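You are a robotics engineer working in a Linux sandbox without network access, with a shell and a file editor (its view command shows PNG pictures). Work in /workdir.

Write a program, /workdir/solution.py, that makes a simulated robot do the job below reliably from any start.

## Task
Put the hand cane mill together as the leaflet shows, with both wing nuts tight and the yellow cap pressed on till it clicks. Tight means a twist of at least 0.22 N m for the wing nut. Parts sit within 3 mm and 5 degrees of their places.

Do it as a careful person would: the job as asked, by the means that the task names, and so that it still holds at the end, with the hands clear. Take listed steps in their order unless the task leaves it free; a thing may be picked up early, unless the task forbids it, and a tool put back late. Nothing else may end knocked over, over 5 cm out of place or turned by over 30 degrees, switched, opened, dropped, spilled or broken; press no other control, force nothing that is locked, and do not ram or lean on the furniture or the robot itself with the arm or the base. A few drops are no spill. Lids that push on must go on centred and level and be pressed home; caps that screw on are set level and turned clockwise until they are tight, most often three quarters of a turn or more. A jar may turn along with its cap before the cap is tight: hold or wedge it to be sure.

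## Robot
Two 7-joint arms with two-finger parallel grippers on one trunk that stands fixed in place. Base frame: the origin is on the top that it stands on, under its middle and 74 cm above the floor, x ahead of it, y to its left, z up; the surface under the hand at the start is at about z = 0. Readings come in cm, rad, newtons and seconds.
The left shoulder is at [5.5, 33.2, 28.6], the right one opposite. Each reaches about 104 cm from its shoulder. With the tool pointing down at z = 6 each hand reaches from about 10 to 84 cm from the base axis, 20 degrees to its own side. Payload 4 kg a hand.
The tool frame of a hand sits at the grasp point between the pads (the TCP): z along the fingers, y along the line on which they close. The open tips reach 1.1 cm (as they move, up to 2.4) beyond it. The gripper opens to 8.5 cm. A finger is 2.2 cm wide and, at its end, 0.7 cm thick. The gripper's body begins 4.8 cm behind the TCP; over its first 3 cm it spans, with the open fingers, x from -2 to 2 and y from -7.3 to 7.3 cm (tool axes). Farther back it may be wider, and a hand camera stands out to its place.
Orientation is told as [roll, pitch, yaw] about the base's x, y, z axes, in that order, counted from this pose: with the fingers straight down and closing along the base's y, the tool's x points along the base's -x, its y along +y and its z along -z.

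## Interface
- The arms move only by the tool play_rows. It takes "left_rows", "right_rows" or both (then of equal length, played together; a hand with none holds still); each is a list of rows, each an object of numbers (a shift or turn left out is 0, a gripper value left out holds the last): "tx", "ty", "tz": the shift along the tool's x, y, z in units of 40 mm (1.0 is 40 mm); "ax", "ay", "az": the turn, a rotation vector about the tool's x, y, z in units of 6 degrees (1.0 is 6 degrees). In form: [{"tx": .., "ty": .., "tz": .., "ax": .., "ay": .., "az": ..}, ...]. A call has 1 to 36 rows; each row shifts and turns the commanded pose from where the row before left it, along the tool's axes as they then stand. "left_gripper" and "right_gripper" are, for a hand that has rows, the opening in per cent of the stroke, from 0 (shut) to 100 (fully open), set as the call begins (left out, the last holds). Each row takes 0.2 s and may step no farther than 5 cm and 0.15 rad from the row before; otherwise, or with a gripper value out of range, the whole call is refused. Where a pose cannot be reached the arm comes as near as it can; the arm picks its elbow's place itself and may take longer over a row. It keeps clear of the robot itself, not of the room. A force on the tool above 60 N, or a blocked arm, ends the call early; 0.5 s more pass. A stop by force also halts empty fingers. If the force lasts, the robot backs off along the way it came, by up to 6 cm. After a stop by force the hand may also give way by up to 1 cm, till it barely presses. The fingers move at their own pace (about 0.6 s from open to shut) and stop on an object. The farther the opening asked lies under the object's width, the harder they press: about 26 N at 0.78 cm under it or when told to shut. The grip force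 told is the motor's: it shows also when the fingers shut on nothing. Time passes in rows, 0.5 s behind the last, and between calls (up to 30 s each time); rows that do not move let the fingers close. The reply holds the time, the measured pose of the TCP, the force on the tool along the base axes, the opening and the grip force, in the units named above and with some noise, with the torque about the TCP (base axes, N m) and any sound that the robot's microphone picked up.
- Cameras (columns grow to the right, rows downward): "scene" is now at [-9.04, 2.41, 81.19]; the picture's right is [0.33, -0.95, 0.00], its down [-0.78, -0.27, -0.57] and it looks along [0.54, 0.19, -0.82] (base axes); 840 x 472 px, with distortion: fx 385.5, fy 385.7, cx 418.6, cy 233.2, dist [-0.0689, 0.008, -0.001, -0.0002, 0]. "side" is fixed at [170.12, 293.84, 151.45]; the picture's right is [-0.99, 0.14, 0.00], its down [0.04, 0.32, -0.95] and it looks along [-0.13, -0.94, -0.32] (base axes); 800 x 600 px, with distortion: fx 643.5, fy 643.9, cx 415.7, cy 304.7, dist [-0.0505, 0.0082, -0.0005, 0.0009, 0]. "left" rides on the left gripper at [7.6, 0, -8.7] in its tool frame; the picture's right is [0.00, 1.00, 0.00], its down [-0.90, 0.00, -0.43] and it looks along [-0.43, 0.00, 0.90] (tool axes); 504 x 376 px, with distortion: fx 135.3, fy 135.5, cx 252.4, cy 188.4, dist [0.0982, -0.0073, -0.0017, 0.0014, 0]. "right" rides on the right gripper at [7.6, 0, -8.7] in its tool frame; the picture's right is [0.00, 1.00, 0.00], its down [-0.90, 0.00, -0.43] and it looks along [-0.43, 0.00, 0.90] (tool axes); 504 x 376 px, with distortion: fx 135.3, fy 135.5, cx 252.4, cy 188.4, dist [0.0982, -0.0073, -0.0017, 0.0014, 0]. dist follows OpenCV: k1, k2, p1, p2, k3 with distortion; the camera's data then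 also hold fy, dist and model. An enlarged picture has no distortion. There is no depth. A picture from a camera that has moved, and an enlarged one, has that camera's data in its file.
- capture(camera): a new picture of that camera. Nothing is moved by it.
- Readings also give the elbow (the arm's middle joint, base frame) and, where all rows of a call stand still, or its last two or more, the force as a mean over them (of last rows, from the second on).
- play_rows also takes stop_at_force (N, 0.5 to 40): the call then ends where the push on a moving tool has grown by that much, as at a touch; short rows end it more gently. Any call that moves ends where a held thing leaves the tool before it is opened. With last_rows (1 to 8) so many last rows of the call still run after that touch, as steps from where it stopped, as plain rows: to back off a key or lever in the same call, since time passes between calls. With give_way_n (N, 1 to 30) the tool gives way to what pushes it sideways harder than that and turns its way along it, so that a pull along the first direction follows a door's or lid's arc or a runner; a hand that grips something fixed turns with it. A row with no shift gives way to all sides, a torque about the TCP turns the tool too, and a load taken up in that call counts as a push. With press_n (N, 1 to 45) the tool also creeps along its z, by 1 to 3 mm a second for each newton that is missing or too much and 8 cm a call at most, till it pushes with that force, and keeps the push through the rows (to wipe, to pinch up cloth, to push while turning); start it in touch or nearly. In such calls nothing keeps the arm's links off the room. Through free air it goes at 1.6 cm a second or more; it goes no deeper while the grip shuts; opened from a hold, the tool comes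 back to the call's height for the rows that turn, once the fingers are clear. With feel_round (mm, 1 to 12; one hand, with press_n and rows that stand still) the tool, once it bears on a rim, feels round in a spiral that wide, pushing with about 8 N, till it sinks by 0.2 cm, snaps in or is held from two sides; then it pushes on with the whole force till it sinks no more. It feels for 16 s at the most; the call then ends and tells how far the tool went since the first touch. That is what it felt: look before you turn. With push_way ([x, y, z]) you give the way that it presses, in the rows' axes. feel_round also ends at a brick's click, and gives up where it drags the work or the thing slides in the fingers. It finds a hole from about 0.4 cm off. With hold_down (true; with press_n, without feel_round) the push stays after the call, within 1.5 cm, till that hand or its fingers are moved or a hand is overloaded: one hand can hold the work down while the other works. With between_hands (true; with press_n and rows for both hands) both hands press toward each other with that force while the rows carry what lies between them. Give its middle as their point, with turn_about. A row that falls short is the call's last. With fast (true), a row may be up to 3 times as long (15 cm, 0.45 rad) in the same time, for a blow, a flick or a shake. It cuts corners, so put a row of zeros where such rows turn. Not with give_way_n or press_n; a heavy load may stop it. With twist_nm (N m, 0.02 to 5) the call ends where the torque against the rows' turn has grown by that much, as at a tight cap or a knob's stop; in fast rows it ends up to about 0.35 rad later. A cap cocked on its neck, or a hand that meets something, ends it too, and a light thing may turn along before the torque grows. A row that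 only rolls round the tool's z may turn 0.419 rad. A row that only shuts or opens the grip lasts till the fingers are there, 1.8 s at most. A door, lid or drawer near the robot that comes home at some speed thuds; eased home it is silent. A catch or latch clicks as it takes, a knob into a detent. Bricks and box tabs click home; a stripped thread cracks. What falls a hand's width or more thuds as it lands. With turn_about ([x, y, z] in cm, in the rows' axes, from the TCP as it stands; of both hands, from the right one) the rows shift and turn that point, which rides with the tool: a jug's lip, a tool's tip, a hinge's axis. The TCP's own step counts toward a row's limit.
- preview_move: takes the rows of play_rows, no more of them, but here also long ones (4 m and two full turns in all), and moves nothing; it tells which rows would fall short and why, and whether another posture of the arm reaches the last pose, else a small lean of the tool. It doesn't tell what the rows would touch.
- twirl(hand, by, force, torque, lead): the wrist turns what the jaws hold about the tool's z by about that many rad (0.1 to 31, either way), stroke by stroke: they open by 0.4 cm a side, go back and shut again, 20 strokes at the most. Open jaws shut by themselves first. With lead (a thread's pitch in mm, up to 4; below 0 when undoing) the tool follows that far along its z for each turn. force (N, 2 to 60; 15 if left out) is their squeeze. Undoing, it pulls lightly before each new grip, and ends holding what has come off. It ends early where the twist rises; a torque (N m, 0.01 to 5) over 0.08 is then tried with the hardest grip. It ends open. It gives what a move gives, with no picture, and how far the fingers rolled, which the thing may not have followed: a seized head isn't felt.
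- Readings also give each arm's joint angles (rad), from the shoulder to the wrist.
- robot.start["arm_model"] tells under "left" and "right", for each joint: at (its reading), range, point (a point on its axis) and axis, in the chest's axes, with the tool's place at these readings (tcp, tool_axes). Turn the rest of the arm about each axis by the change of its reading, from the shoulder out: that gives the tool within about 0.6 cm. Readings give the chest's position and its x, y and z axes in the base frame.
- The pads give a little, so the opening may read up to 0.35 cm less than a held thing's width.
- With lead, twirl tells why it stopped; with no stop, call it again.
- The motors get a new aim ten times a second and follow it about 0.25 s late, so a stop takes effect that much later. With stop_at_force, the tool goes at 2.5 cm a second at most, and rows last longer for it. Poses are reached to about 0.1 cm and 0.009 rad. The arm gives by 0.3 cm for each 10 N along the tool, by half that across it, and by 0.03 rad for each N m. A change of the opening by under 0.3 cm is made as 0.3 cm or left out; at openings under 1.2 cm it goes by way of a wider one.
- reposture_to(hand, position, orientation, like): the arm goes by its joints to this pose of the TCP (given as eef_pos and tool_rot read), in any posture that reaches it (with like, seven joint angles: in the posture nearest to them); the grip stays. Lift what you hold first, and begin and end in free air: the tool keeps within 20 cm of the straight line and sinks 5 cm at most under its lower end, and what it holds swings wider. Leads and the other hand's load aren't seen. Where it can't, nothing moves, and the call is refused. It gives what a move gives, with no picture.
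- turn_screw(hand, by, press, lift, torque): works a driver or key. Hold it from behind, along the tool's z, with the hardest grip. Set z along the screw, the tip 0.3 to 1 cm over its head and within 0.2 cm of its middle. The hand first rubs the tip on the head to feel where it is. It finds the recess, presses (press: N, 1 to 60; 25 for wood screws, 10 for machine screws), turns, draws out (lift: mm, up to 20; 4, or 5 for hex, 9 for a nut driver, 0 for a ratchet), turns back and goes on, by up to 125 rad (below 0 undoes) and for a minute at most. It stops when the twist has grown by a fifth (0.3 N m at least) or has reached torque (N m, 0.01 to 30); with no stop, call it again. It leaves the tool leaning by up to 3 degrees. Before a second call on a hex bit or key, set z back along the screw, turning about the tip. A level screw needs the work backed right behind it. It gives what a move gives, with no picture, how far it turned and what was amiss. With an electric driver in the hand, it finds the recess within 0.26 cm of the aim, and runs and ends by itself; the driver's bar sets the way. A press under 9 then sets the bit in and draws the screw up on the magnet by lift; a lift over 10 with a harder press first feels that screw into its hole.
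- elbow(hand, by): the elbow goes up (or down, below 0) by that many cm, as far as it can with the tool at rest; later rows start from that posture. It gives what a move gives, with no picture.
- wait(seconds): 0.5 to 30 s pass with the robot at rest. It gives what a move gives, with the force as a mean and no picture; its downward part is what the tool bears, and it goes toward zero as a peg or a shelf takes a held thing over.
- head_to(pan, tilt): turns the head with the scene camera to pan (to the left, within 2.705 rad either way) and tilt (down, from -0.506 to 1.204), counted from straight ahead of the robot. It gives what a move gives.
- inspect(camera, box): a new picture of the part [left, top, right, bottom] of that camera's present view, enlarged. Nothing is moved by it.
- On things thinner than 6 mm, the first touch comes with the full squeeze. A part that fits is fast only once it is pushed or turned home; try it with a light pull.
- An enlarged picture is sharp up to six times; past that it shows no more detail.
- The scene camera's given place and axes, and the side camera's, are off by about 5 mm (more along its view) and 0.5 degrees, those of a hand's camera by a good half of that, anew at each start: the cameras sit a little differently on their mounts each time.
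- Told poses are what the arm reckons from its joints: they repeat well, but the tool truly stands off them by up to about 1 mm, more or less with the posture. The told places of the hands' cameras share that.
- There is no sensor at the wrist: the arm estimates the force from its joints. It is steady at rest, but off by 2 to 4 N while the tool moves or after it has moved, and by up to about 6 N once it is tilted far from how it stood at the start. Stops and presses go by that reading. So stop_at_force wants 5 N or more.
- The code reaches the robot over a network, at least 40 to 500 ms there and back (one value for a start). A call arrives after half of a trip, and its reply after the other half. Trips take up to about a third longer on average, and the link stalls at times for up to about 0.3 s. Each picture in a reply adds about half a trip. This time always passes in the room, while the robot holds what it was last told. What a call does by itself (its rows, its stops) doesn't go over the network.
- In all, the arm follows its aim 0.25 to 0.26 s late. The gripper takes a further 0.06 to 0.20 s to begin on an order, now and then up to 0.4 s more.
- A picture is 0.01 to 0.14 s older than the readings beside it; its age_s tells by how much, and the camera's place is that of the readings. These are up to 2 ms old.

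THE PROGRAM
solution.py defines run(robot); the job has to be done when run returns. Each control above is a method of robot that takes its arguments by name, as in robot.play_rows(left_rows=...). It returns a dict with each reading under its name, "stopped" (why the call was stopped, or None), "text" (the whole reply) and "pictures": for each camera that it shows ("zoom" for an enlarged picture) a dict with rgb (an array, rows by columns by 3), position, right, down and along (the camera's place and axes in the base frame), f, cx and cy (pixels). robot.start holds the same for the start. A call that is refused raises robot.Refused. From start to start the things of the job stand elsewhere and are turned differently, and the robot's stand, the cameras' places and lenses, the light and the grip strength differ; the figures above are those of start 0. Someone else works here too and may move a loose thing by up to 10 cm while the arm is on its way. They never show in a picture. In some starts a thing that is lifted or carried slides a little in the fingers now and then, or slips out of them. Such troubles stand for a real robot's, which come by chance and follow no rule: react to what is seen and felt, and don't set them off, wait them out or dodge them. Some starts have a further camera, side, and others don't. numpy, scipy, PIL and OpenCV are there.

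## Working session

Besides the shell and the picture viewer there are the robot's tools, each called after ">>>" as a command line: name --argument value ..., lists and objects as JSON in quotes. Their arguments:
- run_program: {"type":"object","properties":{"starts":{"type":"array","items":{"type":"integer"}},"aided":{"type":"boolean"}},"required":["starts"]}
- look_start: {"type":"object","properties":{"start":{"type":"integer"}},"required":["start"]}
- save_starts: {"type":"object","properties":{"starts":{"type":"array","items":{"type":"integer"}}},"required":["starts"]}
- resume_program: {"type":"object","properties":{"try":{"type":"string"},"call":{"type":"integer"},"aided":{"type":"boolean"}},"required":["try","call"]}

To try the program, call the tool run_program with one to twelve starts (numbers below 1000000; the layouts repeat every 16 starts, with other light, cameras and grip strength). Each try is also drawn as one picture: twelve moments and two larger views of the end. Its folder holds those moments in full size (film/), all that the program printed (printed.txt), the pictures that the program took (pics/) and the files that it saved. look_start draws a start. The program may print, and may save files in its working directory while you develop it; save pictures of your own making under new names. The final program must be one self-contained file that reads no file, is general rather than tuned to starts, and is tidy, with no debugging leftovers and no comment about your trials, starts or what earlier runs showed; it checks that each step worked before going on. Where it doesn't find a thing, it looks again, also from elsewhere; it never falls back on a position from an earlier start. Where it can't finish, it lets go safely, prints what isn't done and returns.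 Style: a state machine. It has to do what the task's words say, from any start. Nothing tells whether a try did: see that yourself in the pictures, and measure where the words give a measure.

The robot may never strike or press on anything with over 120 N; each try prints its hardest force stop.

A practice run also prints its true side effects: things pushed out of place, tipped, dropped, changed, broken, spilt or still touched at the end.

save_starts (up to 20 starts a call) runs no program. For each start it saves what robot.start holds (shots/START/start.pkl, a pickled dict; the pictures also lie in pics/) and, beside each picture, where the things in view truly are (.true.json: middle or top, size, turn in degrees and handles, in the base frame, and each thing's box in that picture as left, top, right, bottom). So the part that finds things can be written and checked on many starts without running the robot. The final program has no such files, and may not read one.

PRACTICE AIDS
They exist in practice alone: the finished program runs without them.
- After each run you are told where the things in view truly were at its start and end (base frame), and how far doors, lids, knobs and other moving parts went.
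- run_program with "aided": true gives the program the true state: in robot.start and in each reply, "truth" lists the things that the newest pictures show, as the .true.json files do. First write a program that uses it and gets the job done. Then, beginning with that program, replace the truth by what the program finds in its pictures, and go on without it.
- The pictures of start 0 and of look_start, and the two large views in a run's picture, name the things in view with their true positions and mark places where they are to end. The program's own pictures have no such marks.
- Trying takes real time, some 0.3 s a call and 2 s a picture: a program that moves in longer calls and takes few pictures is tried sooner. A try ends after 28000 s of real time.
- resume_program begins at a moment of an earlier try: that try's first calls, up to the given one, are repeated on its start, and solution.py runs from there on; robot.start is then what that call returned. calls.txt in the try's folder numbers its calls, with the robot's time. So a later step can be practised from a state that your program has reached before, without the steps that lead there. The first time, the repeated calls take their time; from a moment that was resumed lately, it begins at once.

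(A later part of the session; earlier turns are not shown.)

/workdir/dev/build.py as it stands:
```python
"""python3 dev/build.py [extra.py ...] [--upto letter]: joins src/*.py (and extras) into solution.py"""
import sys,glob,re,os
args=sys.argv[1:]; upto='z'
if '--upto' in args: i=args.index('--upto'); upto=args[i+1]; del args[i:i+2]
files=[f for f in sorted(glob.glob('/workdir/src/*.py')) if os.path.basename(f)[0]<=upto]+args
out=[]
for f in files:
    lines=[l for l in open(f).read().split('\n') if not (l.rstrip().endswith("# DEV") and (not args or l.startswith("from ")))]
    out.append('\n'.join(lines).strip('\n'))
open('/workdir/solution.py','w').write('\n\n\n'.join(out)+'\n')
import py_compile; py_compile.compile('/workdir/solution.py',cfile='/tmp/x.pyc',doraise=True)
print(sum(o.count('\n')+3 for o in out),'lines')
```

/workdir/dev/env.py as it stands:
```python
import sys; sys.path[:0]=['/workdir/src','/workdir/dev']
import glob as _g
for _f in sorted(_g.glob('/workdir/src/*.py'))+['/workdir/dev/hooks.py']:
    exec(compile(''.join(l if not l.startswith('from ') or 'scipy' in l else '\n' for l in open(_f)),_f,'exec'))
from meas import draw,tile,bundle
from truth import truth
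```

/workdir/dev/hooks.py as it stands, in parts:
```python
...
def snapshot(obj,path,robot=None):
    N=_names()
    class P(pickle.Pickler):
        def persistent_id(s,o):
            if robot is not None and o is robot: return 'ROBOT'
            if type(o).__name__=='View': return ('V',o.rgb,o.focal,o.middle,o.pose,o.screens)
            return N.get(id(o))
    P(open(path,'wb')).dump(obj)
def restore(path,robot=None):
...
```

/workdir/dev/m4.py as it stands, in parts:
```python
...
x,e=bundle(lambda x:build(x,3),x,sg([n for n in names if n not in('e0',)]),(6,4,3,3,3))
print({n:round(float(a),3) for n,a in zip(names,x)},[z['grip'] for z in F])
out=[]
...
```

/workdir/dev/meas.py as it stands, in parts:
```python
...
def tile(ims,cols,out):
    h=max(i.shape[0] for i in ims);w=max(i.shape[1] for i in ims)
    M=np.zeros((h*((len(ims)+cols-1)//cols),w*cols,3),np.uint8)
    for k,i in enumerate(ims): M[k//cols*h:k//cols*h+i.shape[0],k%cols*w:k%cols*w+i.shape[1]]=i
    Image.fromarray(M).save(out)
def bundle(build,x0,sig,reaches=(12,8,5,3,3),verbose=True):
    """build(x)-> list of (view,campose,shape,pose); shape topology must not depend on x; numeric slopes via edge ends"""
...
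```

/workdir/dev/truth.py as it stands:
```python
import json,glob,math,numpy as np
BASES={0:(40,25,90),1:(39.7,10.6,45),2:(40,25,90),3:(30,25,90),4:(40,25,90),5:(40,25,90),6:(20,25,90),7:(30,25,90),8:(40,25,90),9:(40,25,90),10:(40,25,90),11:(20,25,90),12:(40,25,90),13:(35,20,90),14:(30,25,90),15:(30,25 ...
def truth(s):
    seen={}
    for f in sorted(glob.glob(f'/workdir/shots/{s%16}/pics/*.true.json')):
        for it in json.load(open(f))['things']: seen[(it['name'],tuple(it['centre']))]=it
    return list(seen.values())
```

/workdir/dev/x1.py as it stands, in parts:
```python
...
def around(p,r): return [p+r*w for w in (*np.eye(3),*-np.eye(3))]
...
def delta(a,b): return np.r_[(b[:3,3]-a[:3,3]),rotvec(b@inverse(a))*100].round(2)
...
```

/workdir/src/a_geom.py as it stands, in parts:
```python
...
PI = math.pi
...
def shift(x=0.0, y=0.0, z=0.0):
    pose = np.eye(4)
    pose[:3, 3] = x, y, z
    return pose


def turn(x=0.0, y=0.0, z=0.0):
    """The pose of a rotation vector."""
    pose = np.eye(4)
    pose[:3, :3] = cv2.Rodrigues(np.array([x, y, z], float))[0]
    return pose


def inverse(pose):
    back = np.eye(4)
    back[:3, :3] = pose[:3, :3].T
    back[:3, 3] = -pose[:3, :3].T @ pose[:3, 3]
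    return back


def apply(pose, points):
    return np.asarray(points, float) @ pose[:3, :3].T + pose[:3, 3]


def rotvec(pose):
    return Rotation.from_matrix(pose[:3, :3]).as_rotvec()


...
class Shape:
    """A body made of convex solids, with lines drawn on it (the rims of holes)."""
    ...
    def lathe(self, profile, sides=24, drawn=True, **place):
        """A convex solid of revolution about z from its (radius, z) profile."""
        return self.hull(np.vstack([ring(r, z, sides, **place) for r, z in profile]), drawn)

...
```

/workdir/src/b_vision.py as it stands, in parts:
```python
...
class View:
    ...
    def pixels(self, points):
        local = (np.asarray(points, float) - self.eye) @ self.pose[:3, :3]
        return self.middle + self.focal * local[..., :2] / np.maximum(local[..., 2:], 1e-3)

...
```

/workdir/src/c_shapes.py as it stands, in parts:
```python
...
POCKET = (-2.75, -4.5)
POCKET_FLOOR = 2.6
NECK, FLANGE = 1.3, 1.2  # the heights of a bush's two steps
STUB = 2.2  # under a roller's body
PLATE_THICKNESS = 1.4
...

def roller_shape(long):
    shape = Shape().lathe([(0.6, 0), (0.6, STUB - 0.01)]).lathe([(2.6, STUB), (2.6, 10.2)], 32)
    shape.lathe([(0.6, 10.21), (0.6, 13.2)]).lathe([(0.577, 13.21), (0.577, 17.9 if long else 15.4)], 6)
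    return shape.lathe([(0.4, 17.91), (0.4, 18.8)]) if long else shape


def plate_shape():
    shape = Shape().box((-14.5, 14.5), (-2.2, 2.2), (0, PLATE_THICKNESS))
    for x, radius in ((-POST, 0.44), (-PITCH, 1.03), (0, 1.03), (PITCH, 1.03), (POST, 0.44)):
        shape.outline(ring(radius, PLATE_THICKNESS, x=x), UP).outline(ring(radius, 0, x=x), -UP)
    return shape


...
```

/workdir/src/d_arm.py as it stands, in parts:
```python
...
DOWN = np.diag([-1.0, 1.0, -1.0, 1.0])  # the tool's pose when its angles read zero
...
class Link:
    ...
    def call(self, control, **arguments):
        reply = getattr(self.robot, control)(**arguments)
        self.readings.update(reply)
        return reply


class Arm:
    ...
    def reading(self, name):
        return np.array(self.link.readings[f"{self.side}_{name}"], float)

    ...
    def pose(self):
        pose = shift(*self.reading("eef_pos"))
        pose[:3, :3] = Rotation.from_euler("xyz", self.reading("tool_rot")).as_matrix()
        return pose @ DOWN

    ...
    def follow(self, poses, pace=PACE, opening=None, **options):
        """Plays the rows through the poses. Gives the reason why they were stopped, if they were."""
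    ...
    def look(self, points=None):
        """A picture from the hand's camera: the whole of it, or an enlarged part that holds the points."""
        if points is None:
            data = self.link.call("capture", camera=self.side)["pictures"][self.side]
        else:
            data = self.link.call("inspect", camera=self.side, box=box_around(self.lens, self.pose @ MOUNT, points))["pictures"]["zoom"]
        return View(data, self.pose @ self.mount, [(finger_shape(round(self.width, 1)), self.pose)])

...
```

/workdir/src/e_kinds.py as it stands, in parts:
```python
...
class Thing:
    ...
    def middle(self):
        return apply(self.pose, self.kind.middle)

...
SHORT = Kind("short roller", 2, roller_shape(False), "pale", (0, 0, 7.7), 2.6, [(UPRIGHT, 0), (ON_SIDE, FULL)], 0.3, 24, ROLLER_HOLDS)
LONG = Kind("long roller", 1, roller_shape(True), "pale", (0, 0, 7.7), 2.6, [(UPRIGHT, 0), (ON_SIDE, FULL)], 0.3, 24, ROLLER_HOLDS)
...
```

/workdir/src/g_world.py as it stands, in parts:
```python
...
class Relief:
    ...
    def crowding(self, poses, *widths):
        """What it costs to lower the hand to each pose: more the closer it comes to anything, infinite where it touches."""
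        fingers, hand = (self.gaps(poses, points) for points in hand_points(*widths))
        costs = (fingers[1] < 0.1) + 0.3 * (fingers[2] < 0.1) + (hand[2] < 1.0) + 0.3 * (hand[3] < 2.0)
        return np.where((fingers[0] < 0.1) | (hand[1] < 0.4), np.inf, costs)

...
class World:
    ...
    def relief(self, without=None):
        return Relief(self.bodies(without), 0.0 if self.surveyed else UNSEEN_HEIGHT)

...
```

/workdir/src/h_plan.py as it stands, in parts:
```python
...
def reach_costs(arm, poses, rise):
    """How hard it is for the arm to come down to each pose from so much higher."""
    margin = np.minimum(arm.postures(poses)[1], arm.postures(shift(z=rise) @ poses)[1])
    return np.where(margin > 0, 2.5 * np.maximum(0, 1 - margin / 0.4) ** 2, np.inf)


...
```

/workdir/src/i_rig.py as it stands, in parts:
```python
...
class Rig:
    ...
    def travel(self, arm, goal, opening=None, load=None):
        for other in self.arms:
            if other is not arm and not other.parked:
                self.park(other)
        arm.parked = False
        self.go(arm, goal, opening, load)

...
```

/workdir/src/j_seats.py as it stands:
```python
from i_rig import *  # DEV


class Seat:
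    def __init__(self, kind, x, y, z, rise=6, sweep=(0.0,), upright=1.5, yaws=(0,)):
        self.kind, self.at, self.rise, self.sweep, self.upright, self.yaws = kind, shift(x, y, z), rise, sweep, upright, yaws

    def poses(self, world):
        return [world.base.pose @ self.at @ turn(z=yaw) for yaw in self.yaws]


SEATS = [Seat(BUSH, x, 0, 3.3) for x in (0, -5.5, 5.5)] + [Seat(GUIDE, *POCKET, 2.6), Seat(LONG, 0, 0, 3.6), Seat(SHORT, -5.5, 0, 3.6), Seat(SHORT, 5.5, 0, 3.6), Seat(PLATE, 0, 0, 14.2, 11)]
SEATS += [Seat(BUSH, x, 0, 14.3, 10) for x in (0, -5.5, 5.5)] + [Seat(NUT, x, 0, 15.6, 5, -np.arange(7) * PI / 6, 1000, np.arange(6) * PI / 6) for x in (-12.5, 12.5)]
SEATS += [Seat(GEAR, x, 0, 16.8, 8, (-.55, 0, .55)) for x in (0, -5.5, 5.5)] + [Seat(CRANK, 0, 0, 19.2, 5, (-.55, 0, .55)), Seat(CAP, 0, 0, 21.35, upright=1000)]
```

View /tmp/a.png

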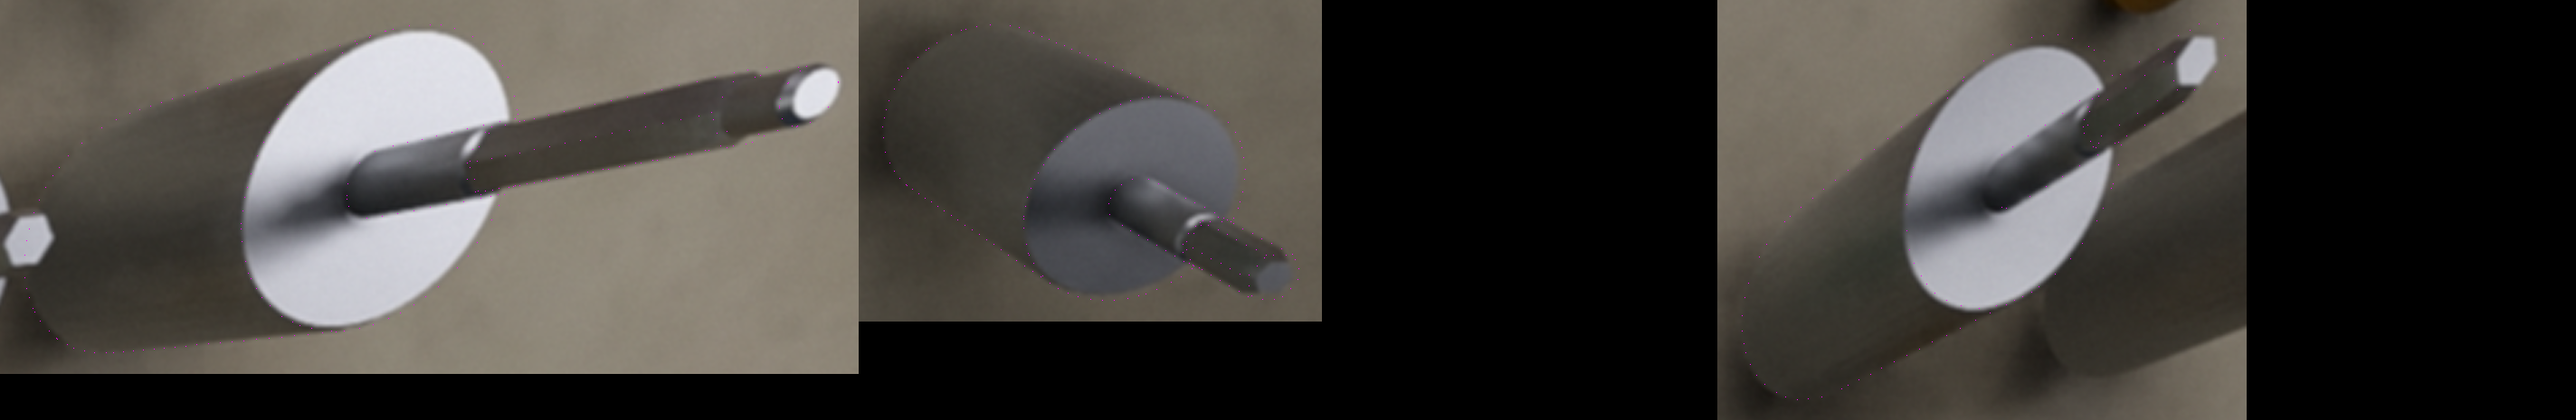

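```bash
cd /workdir && ls runs/013_start2/pics | tr '\n' ' ' | cut -c1-600; cat runs/013_start2/pics/*_zoom.json | head -c 400; echo; cat >> dev/x1.py <<'E'
_draw=draw
def draw(view,items,name,scale=2):
    _draw(view,items,name,scale); snapshot((view,items),name+'.pkl')
E
cat > dev/e3.py <<'E'
def run(robot):
    rig=restore('/workdir/runs/011_start2/rig.pkl',robot); W=rig.world; out=[]
    for t in [t for t in W.loose if t.kind in(LONG,SHORT)]:
        arm=rig.arms[1]; n=0
        for a in np.arange(0,2*PI,PI/3):
            opts=[shift(*t.middle[:2],z)@turn(z=a)@shift(x=r)@turn(z=PI)@DOWN@turn(y=-tl) for r,z,tl in((9,24,.3),(6,24,0.))]
            opts=[p for p in opts if np.isfinite(reach_costs(arm,p[None],3)+W.relief().crowding(p[None],8.))[0]]
            if not opts or n>=3: continue
            rig.travel(arm,opts[0],8.); n+=1
            out.append((t,arm.look(np.vstack([t.corners+d for d in around(np.zeros(3),.3)]))))
    snapshot(out,'rollers.pkl')
E
python3 dev/build.py dev/hooks.py dev/x1.py dev/e3.py
```

```text
107_zoom.json 107_zoom.png 112_zoom.json 112_zoom.png 117_zoom.json 117_zoom.png 119_zoom.json 119_zoom.png 127_zoom.json 127_zoom.png 129_zoom.json 129_zoom.png 134_zoom.json 134_zoom.png 136_zoom.json 136_zoom.png 143_zoom.json 143_zoom.png 145_zoom.json 145_zoom.png 149_zoom.json 149_zoom.png 152_zoom.json 152_zoom.png 160_zoom.json 160_zoom.png 
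{"position": [47.28, 22.98, 15.1], "right": [-0.7132, -0.701, 0.0037], "down": [-0.4913, 0.5035, 0.7108], "along": [-0.5001, 0.5052, -0.7034], "f": 813.7, "cx": 254.5, "cy": 175.5, "age_s": 0.038}{"position": [27.35, 30.82, 21.79], "right": [0.7301, -0.6833, -0.0041], "down": [-0.6168, -0.6615, 0.4264], "along": [-0.2941, -0.3089, -0.9045], "f": 713.6, "cx": 249.3, "cy": 174.5, "age_s": 0.044}{"po
1322 lines
```

>>> resume_program --try "011_start2" --call 42

```text
start 2: the program ran to its end; ended at 166 s after 19 calls; force stops 0; side effects: none; picture: runs/014_start2/film.png
truly, at the start (base frame, cm): flanged bush middle [43.4, 4.9, 1.3], turned -1.0 degrees; flanged bush middle [59.6, -23.6, 1.3], turned 90.0 degrees; flanged bush middle [47.0, -13.2, 1.3], turned -23.0 degrees; flanged bush middle [31.0, 23.9, 1.3], turned 165.0 degrees; flanged bush middle [49.9, 6.8, 1.3], turned -32.0 degrees; flanged bush middle [36.5, -25.5, 1.3], turned 127.0 degrees; short-shaft roller middle [20.2, 5.2, 7.7], turned 170.0 degrees; gear middle [32.9, 46.6, 1.2], turned 70.0 degrees; long-shaft roller middle [51.7, -21.8, 9.4], turned -81.0 degrees; gear middle [42.2, 49.8, 1.2], turned -49.0 degrees; short-shaft roller middle [54.9, -12.8, 7.7], turned 96.0 degrees; gear middle [56.5, 32.4, 1.2], turned -57.0 degrees; bearing plate middle [57.1, 9.1, 0.7], turned -94.0 degrees; crank middle [56.1, 61.8, 3.9], turned 30.0 degrees; cane guide middle [22.1, 25.1, 4.5], turned 47.0 degrees; wing nut middle [50.0, 53.2, 0.7], turned 113.0 degrees
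truly, at the end (base frame, cm): flanged bush middle [43.4, 4.9, 1.3], turned -1.0 degrees; flanged bush middle [59.6, -23.6, 1.3], turned 90.0 degrees; flanged bush middle [47.0, -13.2, 1.3], turned -23.0 degrees; flanged bush middle [31.0, 23.9, 1.3], turned 165.0 degrees; flanged bush middle [49.9, 6.8, 1.3], turned -32.0 degrees; flanged bush middle [36.5, -25.5, 1.3], turned 127.0 degrees; short-shaft roller middle [20.2, 5.2, 7.7], turned 170.0 degrees; gear middle [32.9, 46.6, 1.2], turned 70.0 degrees; long-shaft roller middle [51.7, -21.8, 9.4], turned -81.0 degrees; gear middle [42.2, 49.8, 1.2], turned -49.0 degrees; short-shaft roller middle [54.9, -12.8, 7.7], turned 96.0 degrees; gear middle [56.5, 32.4, 1.2], turned -57.0 degrees; bearing plate middle [57.1, 9.1, 0.7], turned -94.0 degrees; crank middle [56.1, 61.8, 3.9], turned 30.0 degrees; cane guide middle [22.1, 25.1, 4.5], turned 47.0 degrees; wing nut middle [50.0, 53.2, 0.7], turned 113.0 degrees
```

```bash
cd /workdir && cat > dev/m6.py <<'E'
exec(open('/workdir/dev/env.py').read())
import b_vision
out=restore('/workdir/runs/014_start2/rollers.pkl')
T=list({id(t):t for t,v in out}.values())
names='R z0 z1 rs zs ch rh zhS zhL rt zt ct'.split()
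x0=[2.6,2.2,10.2,.6,13.1,.1,.577,15.4,17.9,.42,18.8,.08]; sig=[.1,.3,.3,.05,.3,.05,.05,.2,.2,.05,.2,.05]
def shape(p,long):
    R,z0,z1,rs,zs,ch,rh,zhS,zhL,rt,zt,ct=p
    s=Shape().lathe([(.6,0),(.6,z0-.01)]).lathe([(R,z0),(R,z1)],48).lathe([(rs,z1+.01),(rs,zs)]).lathe([(rh,zs+.15),(rh,zhL if long else zhS)],6)
    return s.lathe([(rt,zhL+.01),(rt,zt-ct),(rt-ct,zt)]) if long else s
yaw={(52,-22):-81,(20,5):170,(55,-13):96}
for t in T: x0+=[*t.pose[:2,3],math.radians(yaw[tuple(t.pose[:2,3].round().astype(int))])]; sig+=[.2,.2,.05]
P=[v.pose.copy() for t,v in out]
for _ in out: x0+=[0,0,0]; sig+=[.04]*3
cache={}
def build(x):
    k=tuple(x[:12])
    if k not in cache: cache[k]={LONG:shape(k,True),SHORT:shape(k,False)}
    r=[]
    for n,(t,v) in enumerate(out):
        i=12+3*T.index(t); j=12+3*len(T)+3*n
        r.append((v,shift(*x[j:j+3])@P[n],cache[k][t.kind],shift(*x[i:i+2])@turn(z=x[i+2])))
    return r
x,sd=bundle(build,x0,sig,(8,5,3,3))
print({n:(round(a,3),round(b,3)) for n,a,b in zip(names,x,sd)}); print(x[12:21].round(3),np.degrees(x[14:21:3])); print(x[21:].reshape(-1,3).T)
ims=[]
for v,cp,s,p in build(x)[::3]:
    v.pose=cp; im=draw(v,[(s,p)],2); px=v.pixels(apply(p,np.vstack(s.corners)))*2; lo=np.maximum(px.min(0)-25,0).astype(int); hi=(px.max(0)+25).astype(int); ims.append(im[lo[1]:hi[1],lo[0]:hi[0]])
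tile(ims,3,'/tmp/a.png')
E
python3 dev/m6.py
```

```text
support 0.772 rms 0.607 [0.84, 0.83, 0.85, 0.78, 0.72, 0.69, 0.73, 0.79, 0.71]
{'R': (np.float64(2.512), np.float64(0.004)), 'z0': (np.float64(2.043), np.float64(0.045)), 'z1': (np.float64(10.049), np.float64(0.035)), 'rs': (np.float64(0.593), np.float64(0.002)), 'zs': (np.float64(12.908), np.float64(0.032)), 'ch': (np.float64(0.1), np.float64(0.071)), 'rh': (np.float64(0.582), np.float64(0.002)), 'zhS': (np.float64(15.253), np.float64(0.029)), 'zhL': (np.float64(17.882), np.float64(0.027)), 'rt': (np.float64(0.411), np.float64(0.004)), 'zt': (np.float64(18.861), np.float64(0.026)), 'ct': (np.float64(0.131), np.float64(0.006))}
[ 51.769 -21.835  -0.928  20.275   5.171   3.464  55.009 -12.782   2.207] [-53.177 198.474 126.47 ]
[[-0.016  0.018 -0.006  0.059 -0.029 -0.033  0.011 -0.017  0.001]
 [ 0.029 -0.003 -0.022  0.014 -0.016  0.002  0.016  0.039 -0.054]
 [-0.03  -0.036  0.024  0.039 -0.013  0.071  0.006 -0.008 -0.04 ]]
```

View /tmp/a.png

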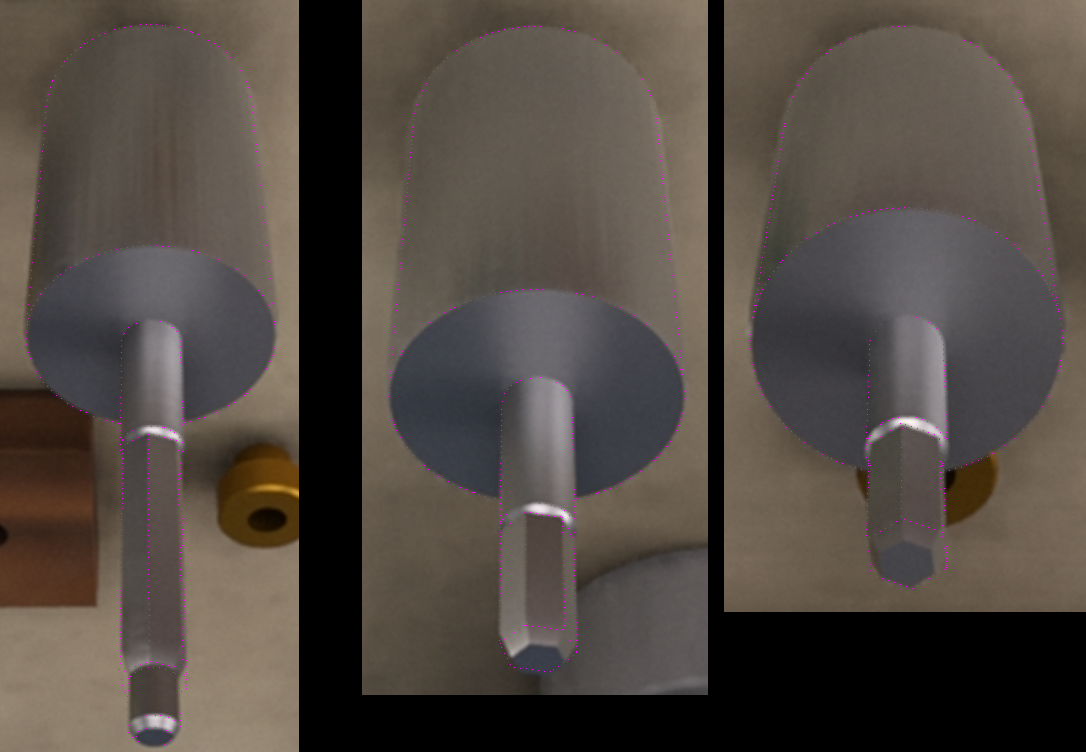

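```bash
cd /workdir && python3 - <<'E'
s=open('dev/m6.py').read()
s=s.replace("names='R z0 z1 rs zs ch rh zhS zhL rt zt ct'","names='R z0 z1 zaS zs zaL rh zhS zhL rt zt ct'").replace("x0=[2.6,2.2,10.2,.6,13.1,.1,.577,15.4,17.9,.42,18.8,.08]; sig=[.1,.3,.3,.05,.3,.05,.05,.2,.2,.05,.2,.05]","x0=[2.51,2.0,10.,15.1,12.9,17.6,.46,15.4,17.9,.41,18.8,.12]; sig=[.1,.03,.03,.2,.3,.2,.05,.01,.2,.05,.01,.05]")
s=s.replace("R,z0,z1,rs,zs,ch,rh,zhS,zhL,rt,zt,ct=p","R,z0,z1,zaS,zs,zaL,rh,zhS,zhL,rt,zt,ct=p; rs=.6").replace("[(rh,zs+.15),(rh,zhL if long else zhS)],6)","[(.577,zs+.1),(.577,zaL if long else zaS),(rh,zhL if long else zhS)],6)").replace("astype(int))])]","astype(int))]+30)]").replace("(round(a,3),round(b,3))","round(float(a),3)")
open('dev/m6.py','w').write(s)
E
python3 dev/m6.py
```

```text
support 0.803 rms 0.534 [0.87, 0.82, 0.87, 0.82, 0.76, 0.76, 0.76, 0.84, 0.73]
{'R': 2.511, 'z0': 1.977, 'z1': 10.003, 'zaS': 14.985, 'zs': 12.891, 'zaL': 17.37, 'rh': 0.406, 'zhS': 15.4, 'zhL': 17.784, 'rt': 0.405, 'zt': 18.819, 'ct': 0.127}
[ 51.761 -21.843  -0.916  20.265   5.153   3.493  55.017 -12.798   2.214] [-52.481 200.12  126.878]
[[-0.008  0.023 -0.018  0.057 -0.016 -0.043  0.019 -0.006 -0.018]
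 [ 0.021  0.006 -0.023  0.001  0.026 -0.025 -0.004  0.024 -0.019]
 [-0.061 -0.06  -0.015 -0.005  0.011  0.005 -0.052 -0.053 -0.017]]
```

```bash
cd /workdir && python3 - <<'E'
p='src/c_shapes.py'; s=open(p).read()
a=s.index('def roller_shape'); b=s.index('def plate_shape')
s=s[:a]+'''def roller_shape(long):
    """With its hexagon taken as round, since the way that it is turned is seldom known."""
    top = LONG_HEX if long else SHORT_HEX
    shape = Shape().lathe([(0.5, 0), (0.6, 0.1), (0.6, STUB - 0.01)]).lathe([(2.51, STUB), (2.51, 10.0)], 32)
    shape.lathe([(0.6, 10.01), (0.6, 12.9)]).lathe([(0.55, 12.91), (0.55, top - 0.4), (0.385, top)])
    return shape.lathe([(0.4, top + 0.01), (0.4, 18.68), (0.28, 18.8)]) if long else shape


'''+s[b:]
s=s.replace("STUB = 2.2  # under a roller's body","STUB, SHORT_HEX, LONG_HEX = 2.0, 15.4, 17.8  # where a roller's body begins and its hexagon ends").replace("POCKET_FLOOR = 2.6","POCKET_FLOOR = 3.2")
open(p,'w').write(s)
E
sed -i 's/0, 3.6)/0, 3.8)/g; s/\*POCKET, 2.6/*POCKET, 3.2/' src/j_seats.py
cat > dev/e3.py <<'E'
def J(a): return a.reading('joint angles')
def run(robot):
    rig=restore('/workdir/runs/011_start2/rig.pkl',robot); W=rig.world
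    arm=rig.arms[1]; P=shift(40,15,26)@turn(z=2.5)@DOWN
    rig.travel(arm,shift(z=5)@P,2.); arm.follow([P],pace=1.5)
    print('A',delta(P,arm.pose))
    for k in range(3): rig.link.call('wait',seconds=1); print('  wait',delta(P,arm.pose))
    for name,st in(('x',shift(x=.05)),('y',shift(y=.05)),('ry',turn(y=.003))):
        rows=[]
        for d in [1]*6+[-1]*10+[1]*4:
            arm.follow([arm.aim@(st if d>0 else inverse(st))]); e=inverse(P)@arm.pose; rows.append(np.r_[e[:3,3],rotvec(e)*100])
        rows=np.array(rows); print(name); print(rows.T[[0,1,2,4]])
    rng=np.random.default_rng(0)
    for mode in('plain','wiggle'):
        out=[]
        for k in range(5):
            Q=shift(*rng.uniform(-4,4,2),0)@P@turn(z=rng.uniform(-.5,.5)); arm.follow([shift(z=5)@Q,shift(z=2)@Q]); r=[delta(shift(z=2)@Q,arm.pose)]
            if mode=='wiggle':
                w=[shift(z=1)@Q@shift(*(s*a*np.array([.3,.3,0])))@turn(*(s*a*np.array([.015,.015,.015]))) for a,s in((1,1),(1,1),(.8,-1),(.8,-1),(.55,1),(.55,1),(.35,-1),(.35,-1),(.2,1),(0,1))]
                arm.follow(w)
            else: arm.follow([shift(z=1)@Q],pace=.5)
            r.append(delta(shift(z=1)@Q,arm.pose))
            for z in(.5,0): arm.follow([shift(z=z)@Q],pace=.3); r.append(delta(shift(z=z)@Q,arm.pose))
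            print(mode,*r)
E
python3 dev/build.py dev/hooks.py dev/x1.py dev/e3.py
```

```text
1337 lines
```

>>> resume_program --try "011_start2" --call 42

```text
start 2: the program ran to its end; ended at 248 s after 106 calls; force stops 0; side effects: none; picture: runs/015_start2/film.png
truly, at the start (base frame, cm): flanged bush middle [43.4, 4.9, 1.3], turned -1.0 degrees; flanged bush middle [59.6, -23.6, 1.3], turned 90.0 degrees; flanged bush middle [47.0, -13.2, 1.3], turned -23.0 degrees; flanged bush middle [31.0, 23.9, 1.3], turned 165.0 degrees; flanged bush middle [49.9, 6.8, 1.3], turned -32.0 degrees; flanged bush middle [36.5, -25.5, 1.3], turned 127.0 degrees; short-shaft roller middle [20.2, 5.2, 7.7], turned 170.0 degrees; gear middle [32.9, 46.6, 1.2], turned 70.0 degrees; long-shaft roller middle [51.7, -21.8, 9.4], turned -81.0 degrees; gear middle [42.2, 49.8, 1.2], turned -49.0 degrees; short-shaft roller middle [54.9, -12.8, 7.7], turned 96.0 degrees; gear middle [56.5, 32.4, 1.2], turned -57.0 degrees; bearing plate middle [57.1, 9.1, 0.7], turned -94.0 degrees; crank middle [56.1, 61.8, 3.9], turned 30.0 degrees; cane guide middle [22.1, 25.1, 4.5], turned 47.0 degrees; wing nut middle [50.0, 53.2, 0.7], turned 113.0 degrees
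truly, at the end (base frame, cm): flanged bush middle [43.4, 4.9, 1.3], turned -1.0 degrees; flanged bush middle [47.0, -13.2, 1.3], turned -23.0 degrees; flanged bush middle [31.0, 23.9, 1.3], turned 165.0 degrees; flanged bush middle [49.9, 6.8, 1.3], turned -32.0 degrees; flanged bush middle [36.5, -25.5, 1.3], turned 127.0 degrees; short-shaft roller middle [20.2, 5.2, 7.7], turned 170.0 degrees; gear middle [32.9, 46.6, 1.2], turned 70.0 degrees; long-shaft roller middle [51.7, -21.8, 9.4], turned -81.0 degrees; gear middle [42.2, 49.8, 1.2], turned -49.0 degrees; short-shaft roller middle [54.9, -12.8, 7.7], turned 96.0 degrees; gear middle [56.5, 32.4, 1.2], turned -57.0 degrees; bearing plate middle [57.1, 9.1, 0.7], turned -94.0 degrees; crank middle [56.1, 61.8, 3.9], turned 30.0 degrees; cane guide middle [22.1, 25.1, 4.5], turned 47.0 degrees; wing nut middle [50.0, 53.2, 0.7], turned 113.0 degrees; wing nut middle [33.9, 59.7, 0.7], turned 76.0 degrees
 0.16  0.16  0.22  0.16  0.16  0.25  0.14  0.24]
 [-0.08 -0.01  0.06  0.16  0.15  0.22  0.21  0.14  0.06 -0.02 -0.01 -0.07 -0.16 -0.16 -0.2  -0.29 -0.3  -0.22 -0.14 -0.07]
 [ 0.01  0.    0.02  0.02  0.01  0.03  0.01  0.01 -0.02  0.03  0.03  0.04  0.05  0.04  0.05  0.06  0.06  0.04  0.03  0.03]
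 [ 0.4   0.4   0.4   0.4   0.4   0.4   0.4   0.4   0.4   0.4   0.4   0.4   0.4   0.4   0.4   0.4   0.4   0.4   0.4   0.4 ]]
ry
[[ 0.23  0.23  0.23  0.18  0.2   0.2   0.2   0.2   0.2   0.2   0.15  0.18  0.18  0.18  0.2   0.2   0.2   0.19  0.19  0.19]
 [-0.06 -0.06 -0.06 -0.08 -0.08 -0.08 -0.08 -0.08 -0.08 -0.08 -0.09 -0.08 -0.08 -0.08 -0.09 -0.09 -0.09 -0.08 -0.08 -0.09]
 [ 0.03  0.04  0.03  0.   -0.02 -0.02 -0.02 -0.02 -0.02 -0.02 -0.01  0.    0.    0.01  0.    0.    0.    0.    0.    0.  ]
 [ 0.4   0.4   0.4   1.2   1.2   1.2   1.2   1.2   1.2   1.2   0.3   0.3   0.3  -0.9  -0.9  -0.9  -0.9  -0.9  -0.9   0.3 ]]
plain [ 0.13 -0.08  0.08 -0.23 -0.16 -0.1 ] [ 0.16 -0.07 -0.06 -0.43 -0.12 -0.2 ] [ 0.17 -0.07 -0.02 -0.23 -0.16 -0.2 ] [ 0.21 -0.09 -0.01 -0.43 -0.12 -0.2 ]
plain [ 0.21 -0.03 -0.03 -0.37  0.25 -0.72] [ 0.23 -0.03 -0.1  -0.37  0.25 -0.52] [ 0.2  -0.06 -0.08 -0.37  0.25 -0.52] [ 0.2  -0.04 -0.09 -0.37  0.25 -0.52]
plain [ 0.24 -0.12 -0.05 -0.25 -0.31 -0.44] [ 0.18 -0.04 -0.03 -0.1  -0.44 -0.44] [ 0.23 -0.06 -0.06 -0.1  -0.44 -0.44] [ 0.22 -0.09 -0.07 -0.25 -0.31 -0.44]
plain [ 0.24 -0.04 -0.04 -0.44 -0.24 -0.43] [ 0.18 -0.06 -0.05 -0.44 -0.24 -0.43] [ 0.24 -0.04 -0.03 -0.24 -0.27 -0.43] [ 0.21 -0.06 -0.08 -0.44 -0.24 -0.43]
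plain [ 0.21 -0.07  0.02 -0.28  0.02 -0.43] [ 0.23 -0.01 -0.11 -0.41  0.18 -0.43] [ 0.17 -0.06 -0.06 -0.41  0.18 -0.43] [ 0.17 -0.05 -0.09 -0.41  0.18 -0.43]
wiggle [ 0.2  -0.08 -0.04 -0.13 -0.15 -0.65] [ 0.2  -0.08 -0.02 -0.13 -0.15 -0.65] [ 0.21 -0.07 -0.06 -0.13 -0.15 -0.65] [ 0.22 -0.08 -0.06 -0.13 -0.15 -0.65]
wiggle [ 0.2  -0.1  -0.01  0.09  0.49 -0.27] [ 0.24 -0.07 -0.04 -0.46  0.28 -0.47] [ 0.26 -0.08 -0.07 -0.46  0.28 -0.47] [ 0.22 -0.07 -0.04 -0.46  0.28 -0.27]
wiggle [ 0.25 -0.   -0.03  0.    0.   -0.18] [ 0.27 -0.05 -0.04 -0.14 -0.14 -0.38] [ 0.17 -0.05 -0.05 -0.28  0.   -0.38] [ 0.18 -0.04 -0.09 -0.28  0.   -0.38]
wiggle [ 0.22 -0.09 -0.06  0.06  0.36 -0.48] [ 0.24 -0.05 -0.05 -0.54 -0.03 -0.68] [ 0.26 -0.06 -0.02 -0.44  0.24 -0.68] [ 0.16 -0.07 -0.04 -0.62  0.16 -0.68]
wiggle [ 0.23 -0.07 -0.07  0.    0.   -0.35] [ 0.17 -0.08 -0.05 -0.14 -0.14 -0.35] [ 0.17 -0.08 -0.05 -0.28  0.   -0.35] [ 0.18 -0.07 -0.05  0.    0.   -0.35]
```

```bash
cd /workdir && head -12 runs/015_start2/printed.txt
```

```text
A [ 0.21 -0.07 -0.08 -0.4  -0.2  -0.4 ]
  wait [ 0.21 -0.09 -0.03 -0.4  -0.2  -0.3 ]
  wait [ 0.21 -0.09 -0.03 -0.4  -0.2  -0.3 ]
  wait [ 0.21 -0.09 -0.04 -0.4  -0.2  -0.3 ]
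x
[[ 0.22  0.3   0.35  0.36  0.36  0.51  0.5   0.35  0.35  0.33  0.19  0.2   0.16  0.06  0.07 -0.    0.    0.08  0.08  0.23]
 [-0.05 -0.12 -0.06 -0.06 -0.06 -0.07 -0.06 -0.07 -0.08 -0.1  -0.06 -0.05 -0.13 -0.05 -0.05 -0.14 -0.13 -0.07 -0.08 -0.08]
 [ 0.04  0.05  0.06  0.06  0.06  0.07  0.06  0.08  0.08  0.04 -0.03  0.    0.01  0.    0.    0.03  0.02  0.01  0.02  0.03]
 [ 0.4   0.4   0.4   0.4   0.4   0.4   0.4   0.4   0.4   0.4   0.4   0.4   0.4   0.4   0.4   0.4   0.4   0.4   0.4   0.4 ]]
y
[[ 0.21  0.18  0.22  0.13  0.14  0.23  0.22  0.17  0.23  0.15  0.15  0.25  0.16  0.16  0.22  0.16  0.16  0.25  0.14  0.24]
 [-0.08 -0.01  0.06  0.16  0.15  0.22  0.21  0.14  0.06 -0.02 -0.01 -0.07 -0.16 -0.16 -0.2  -0.29 -0.3  -0.22 -0.14 -0.07]
```

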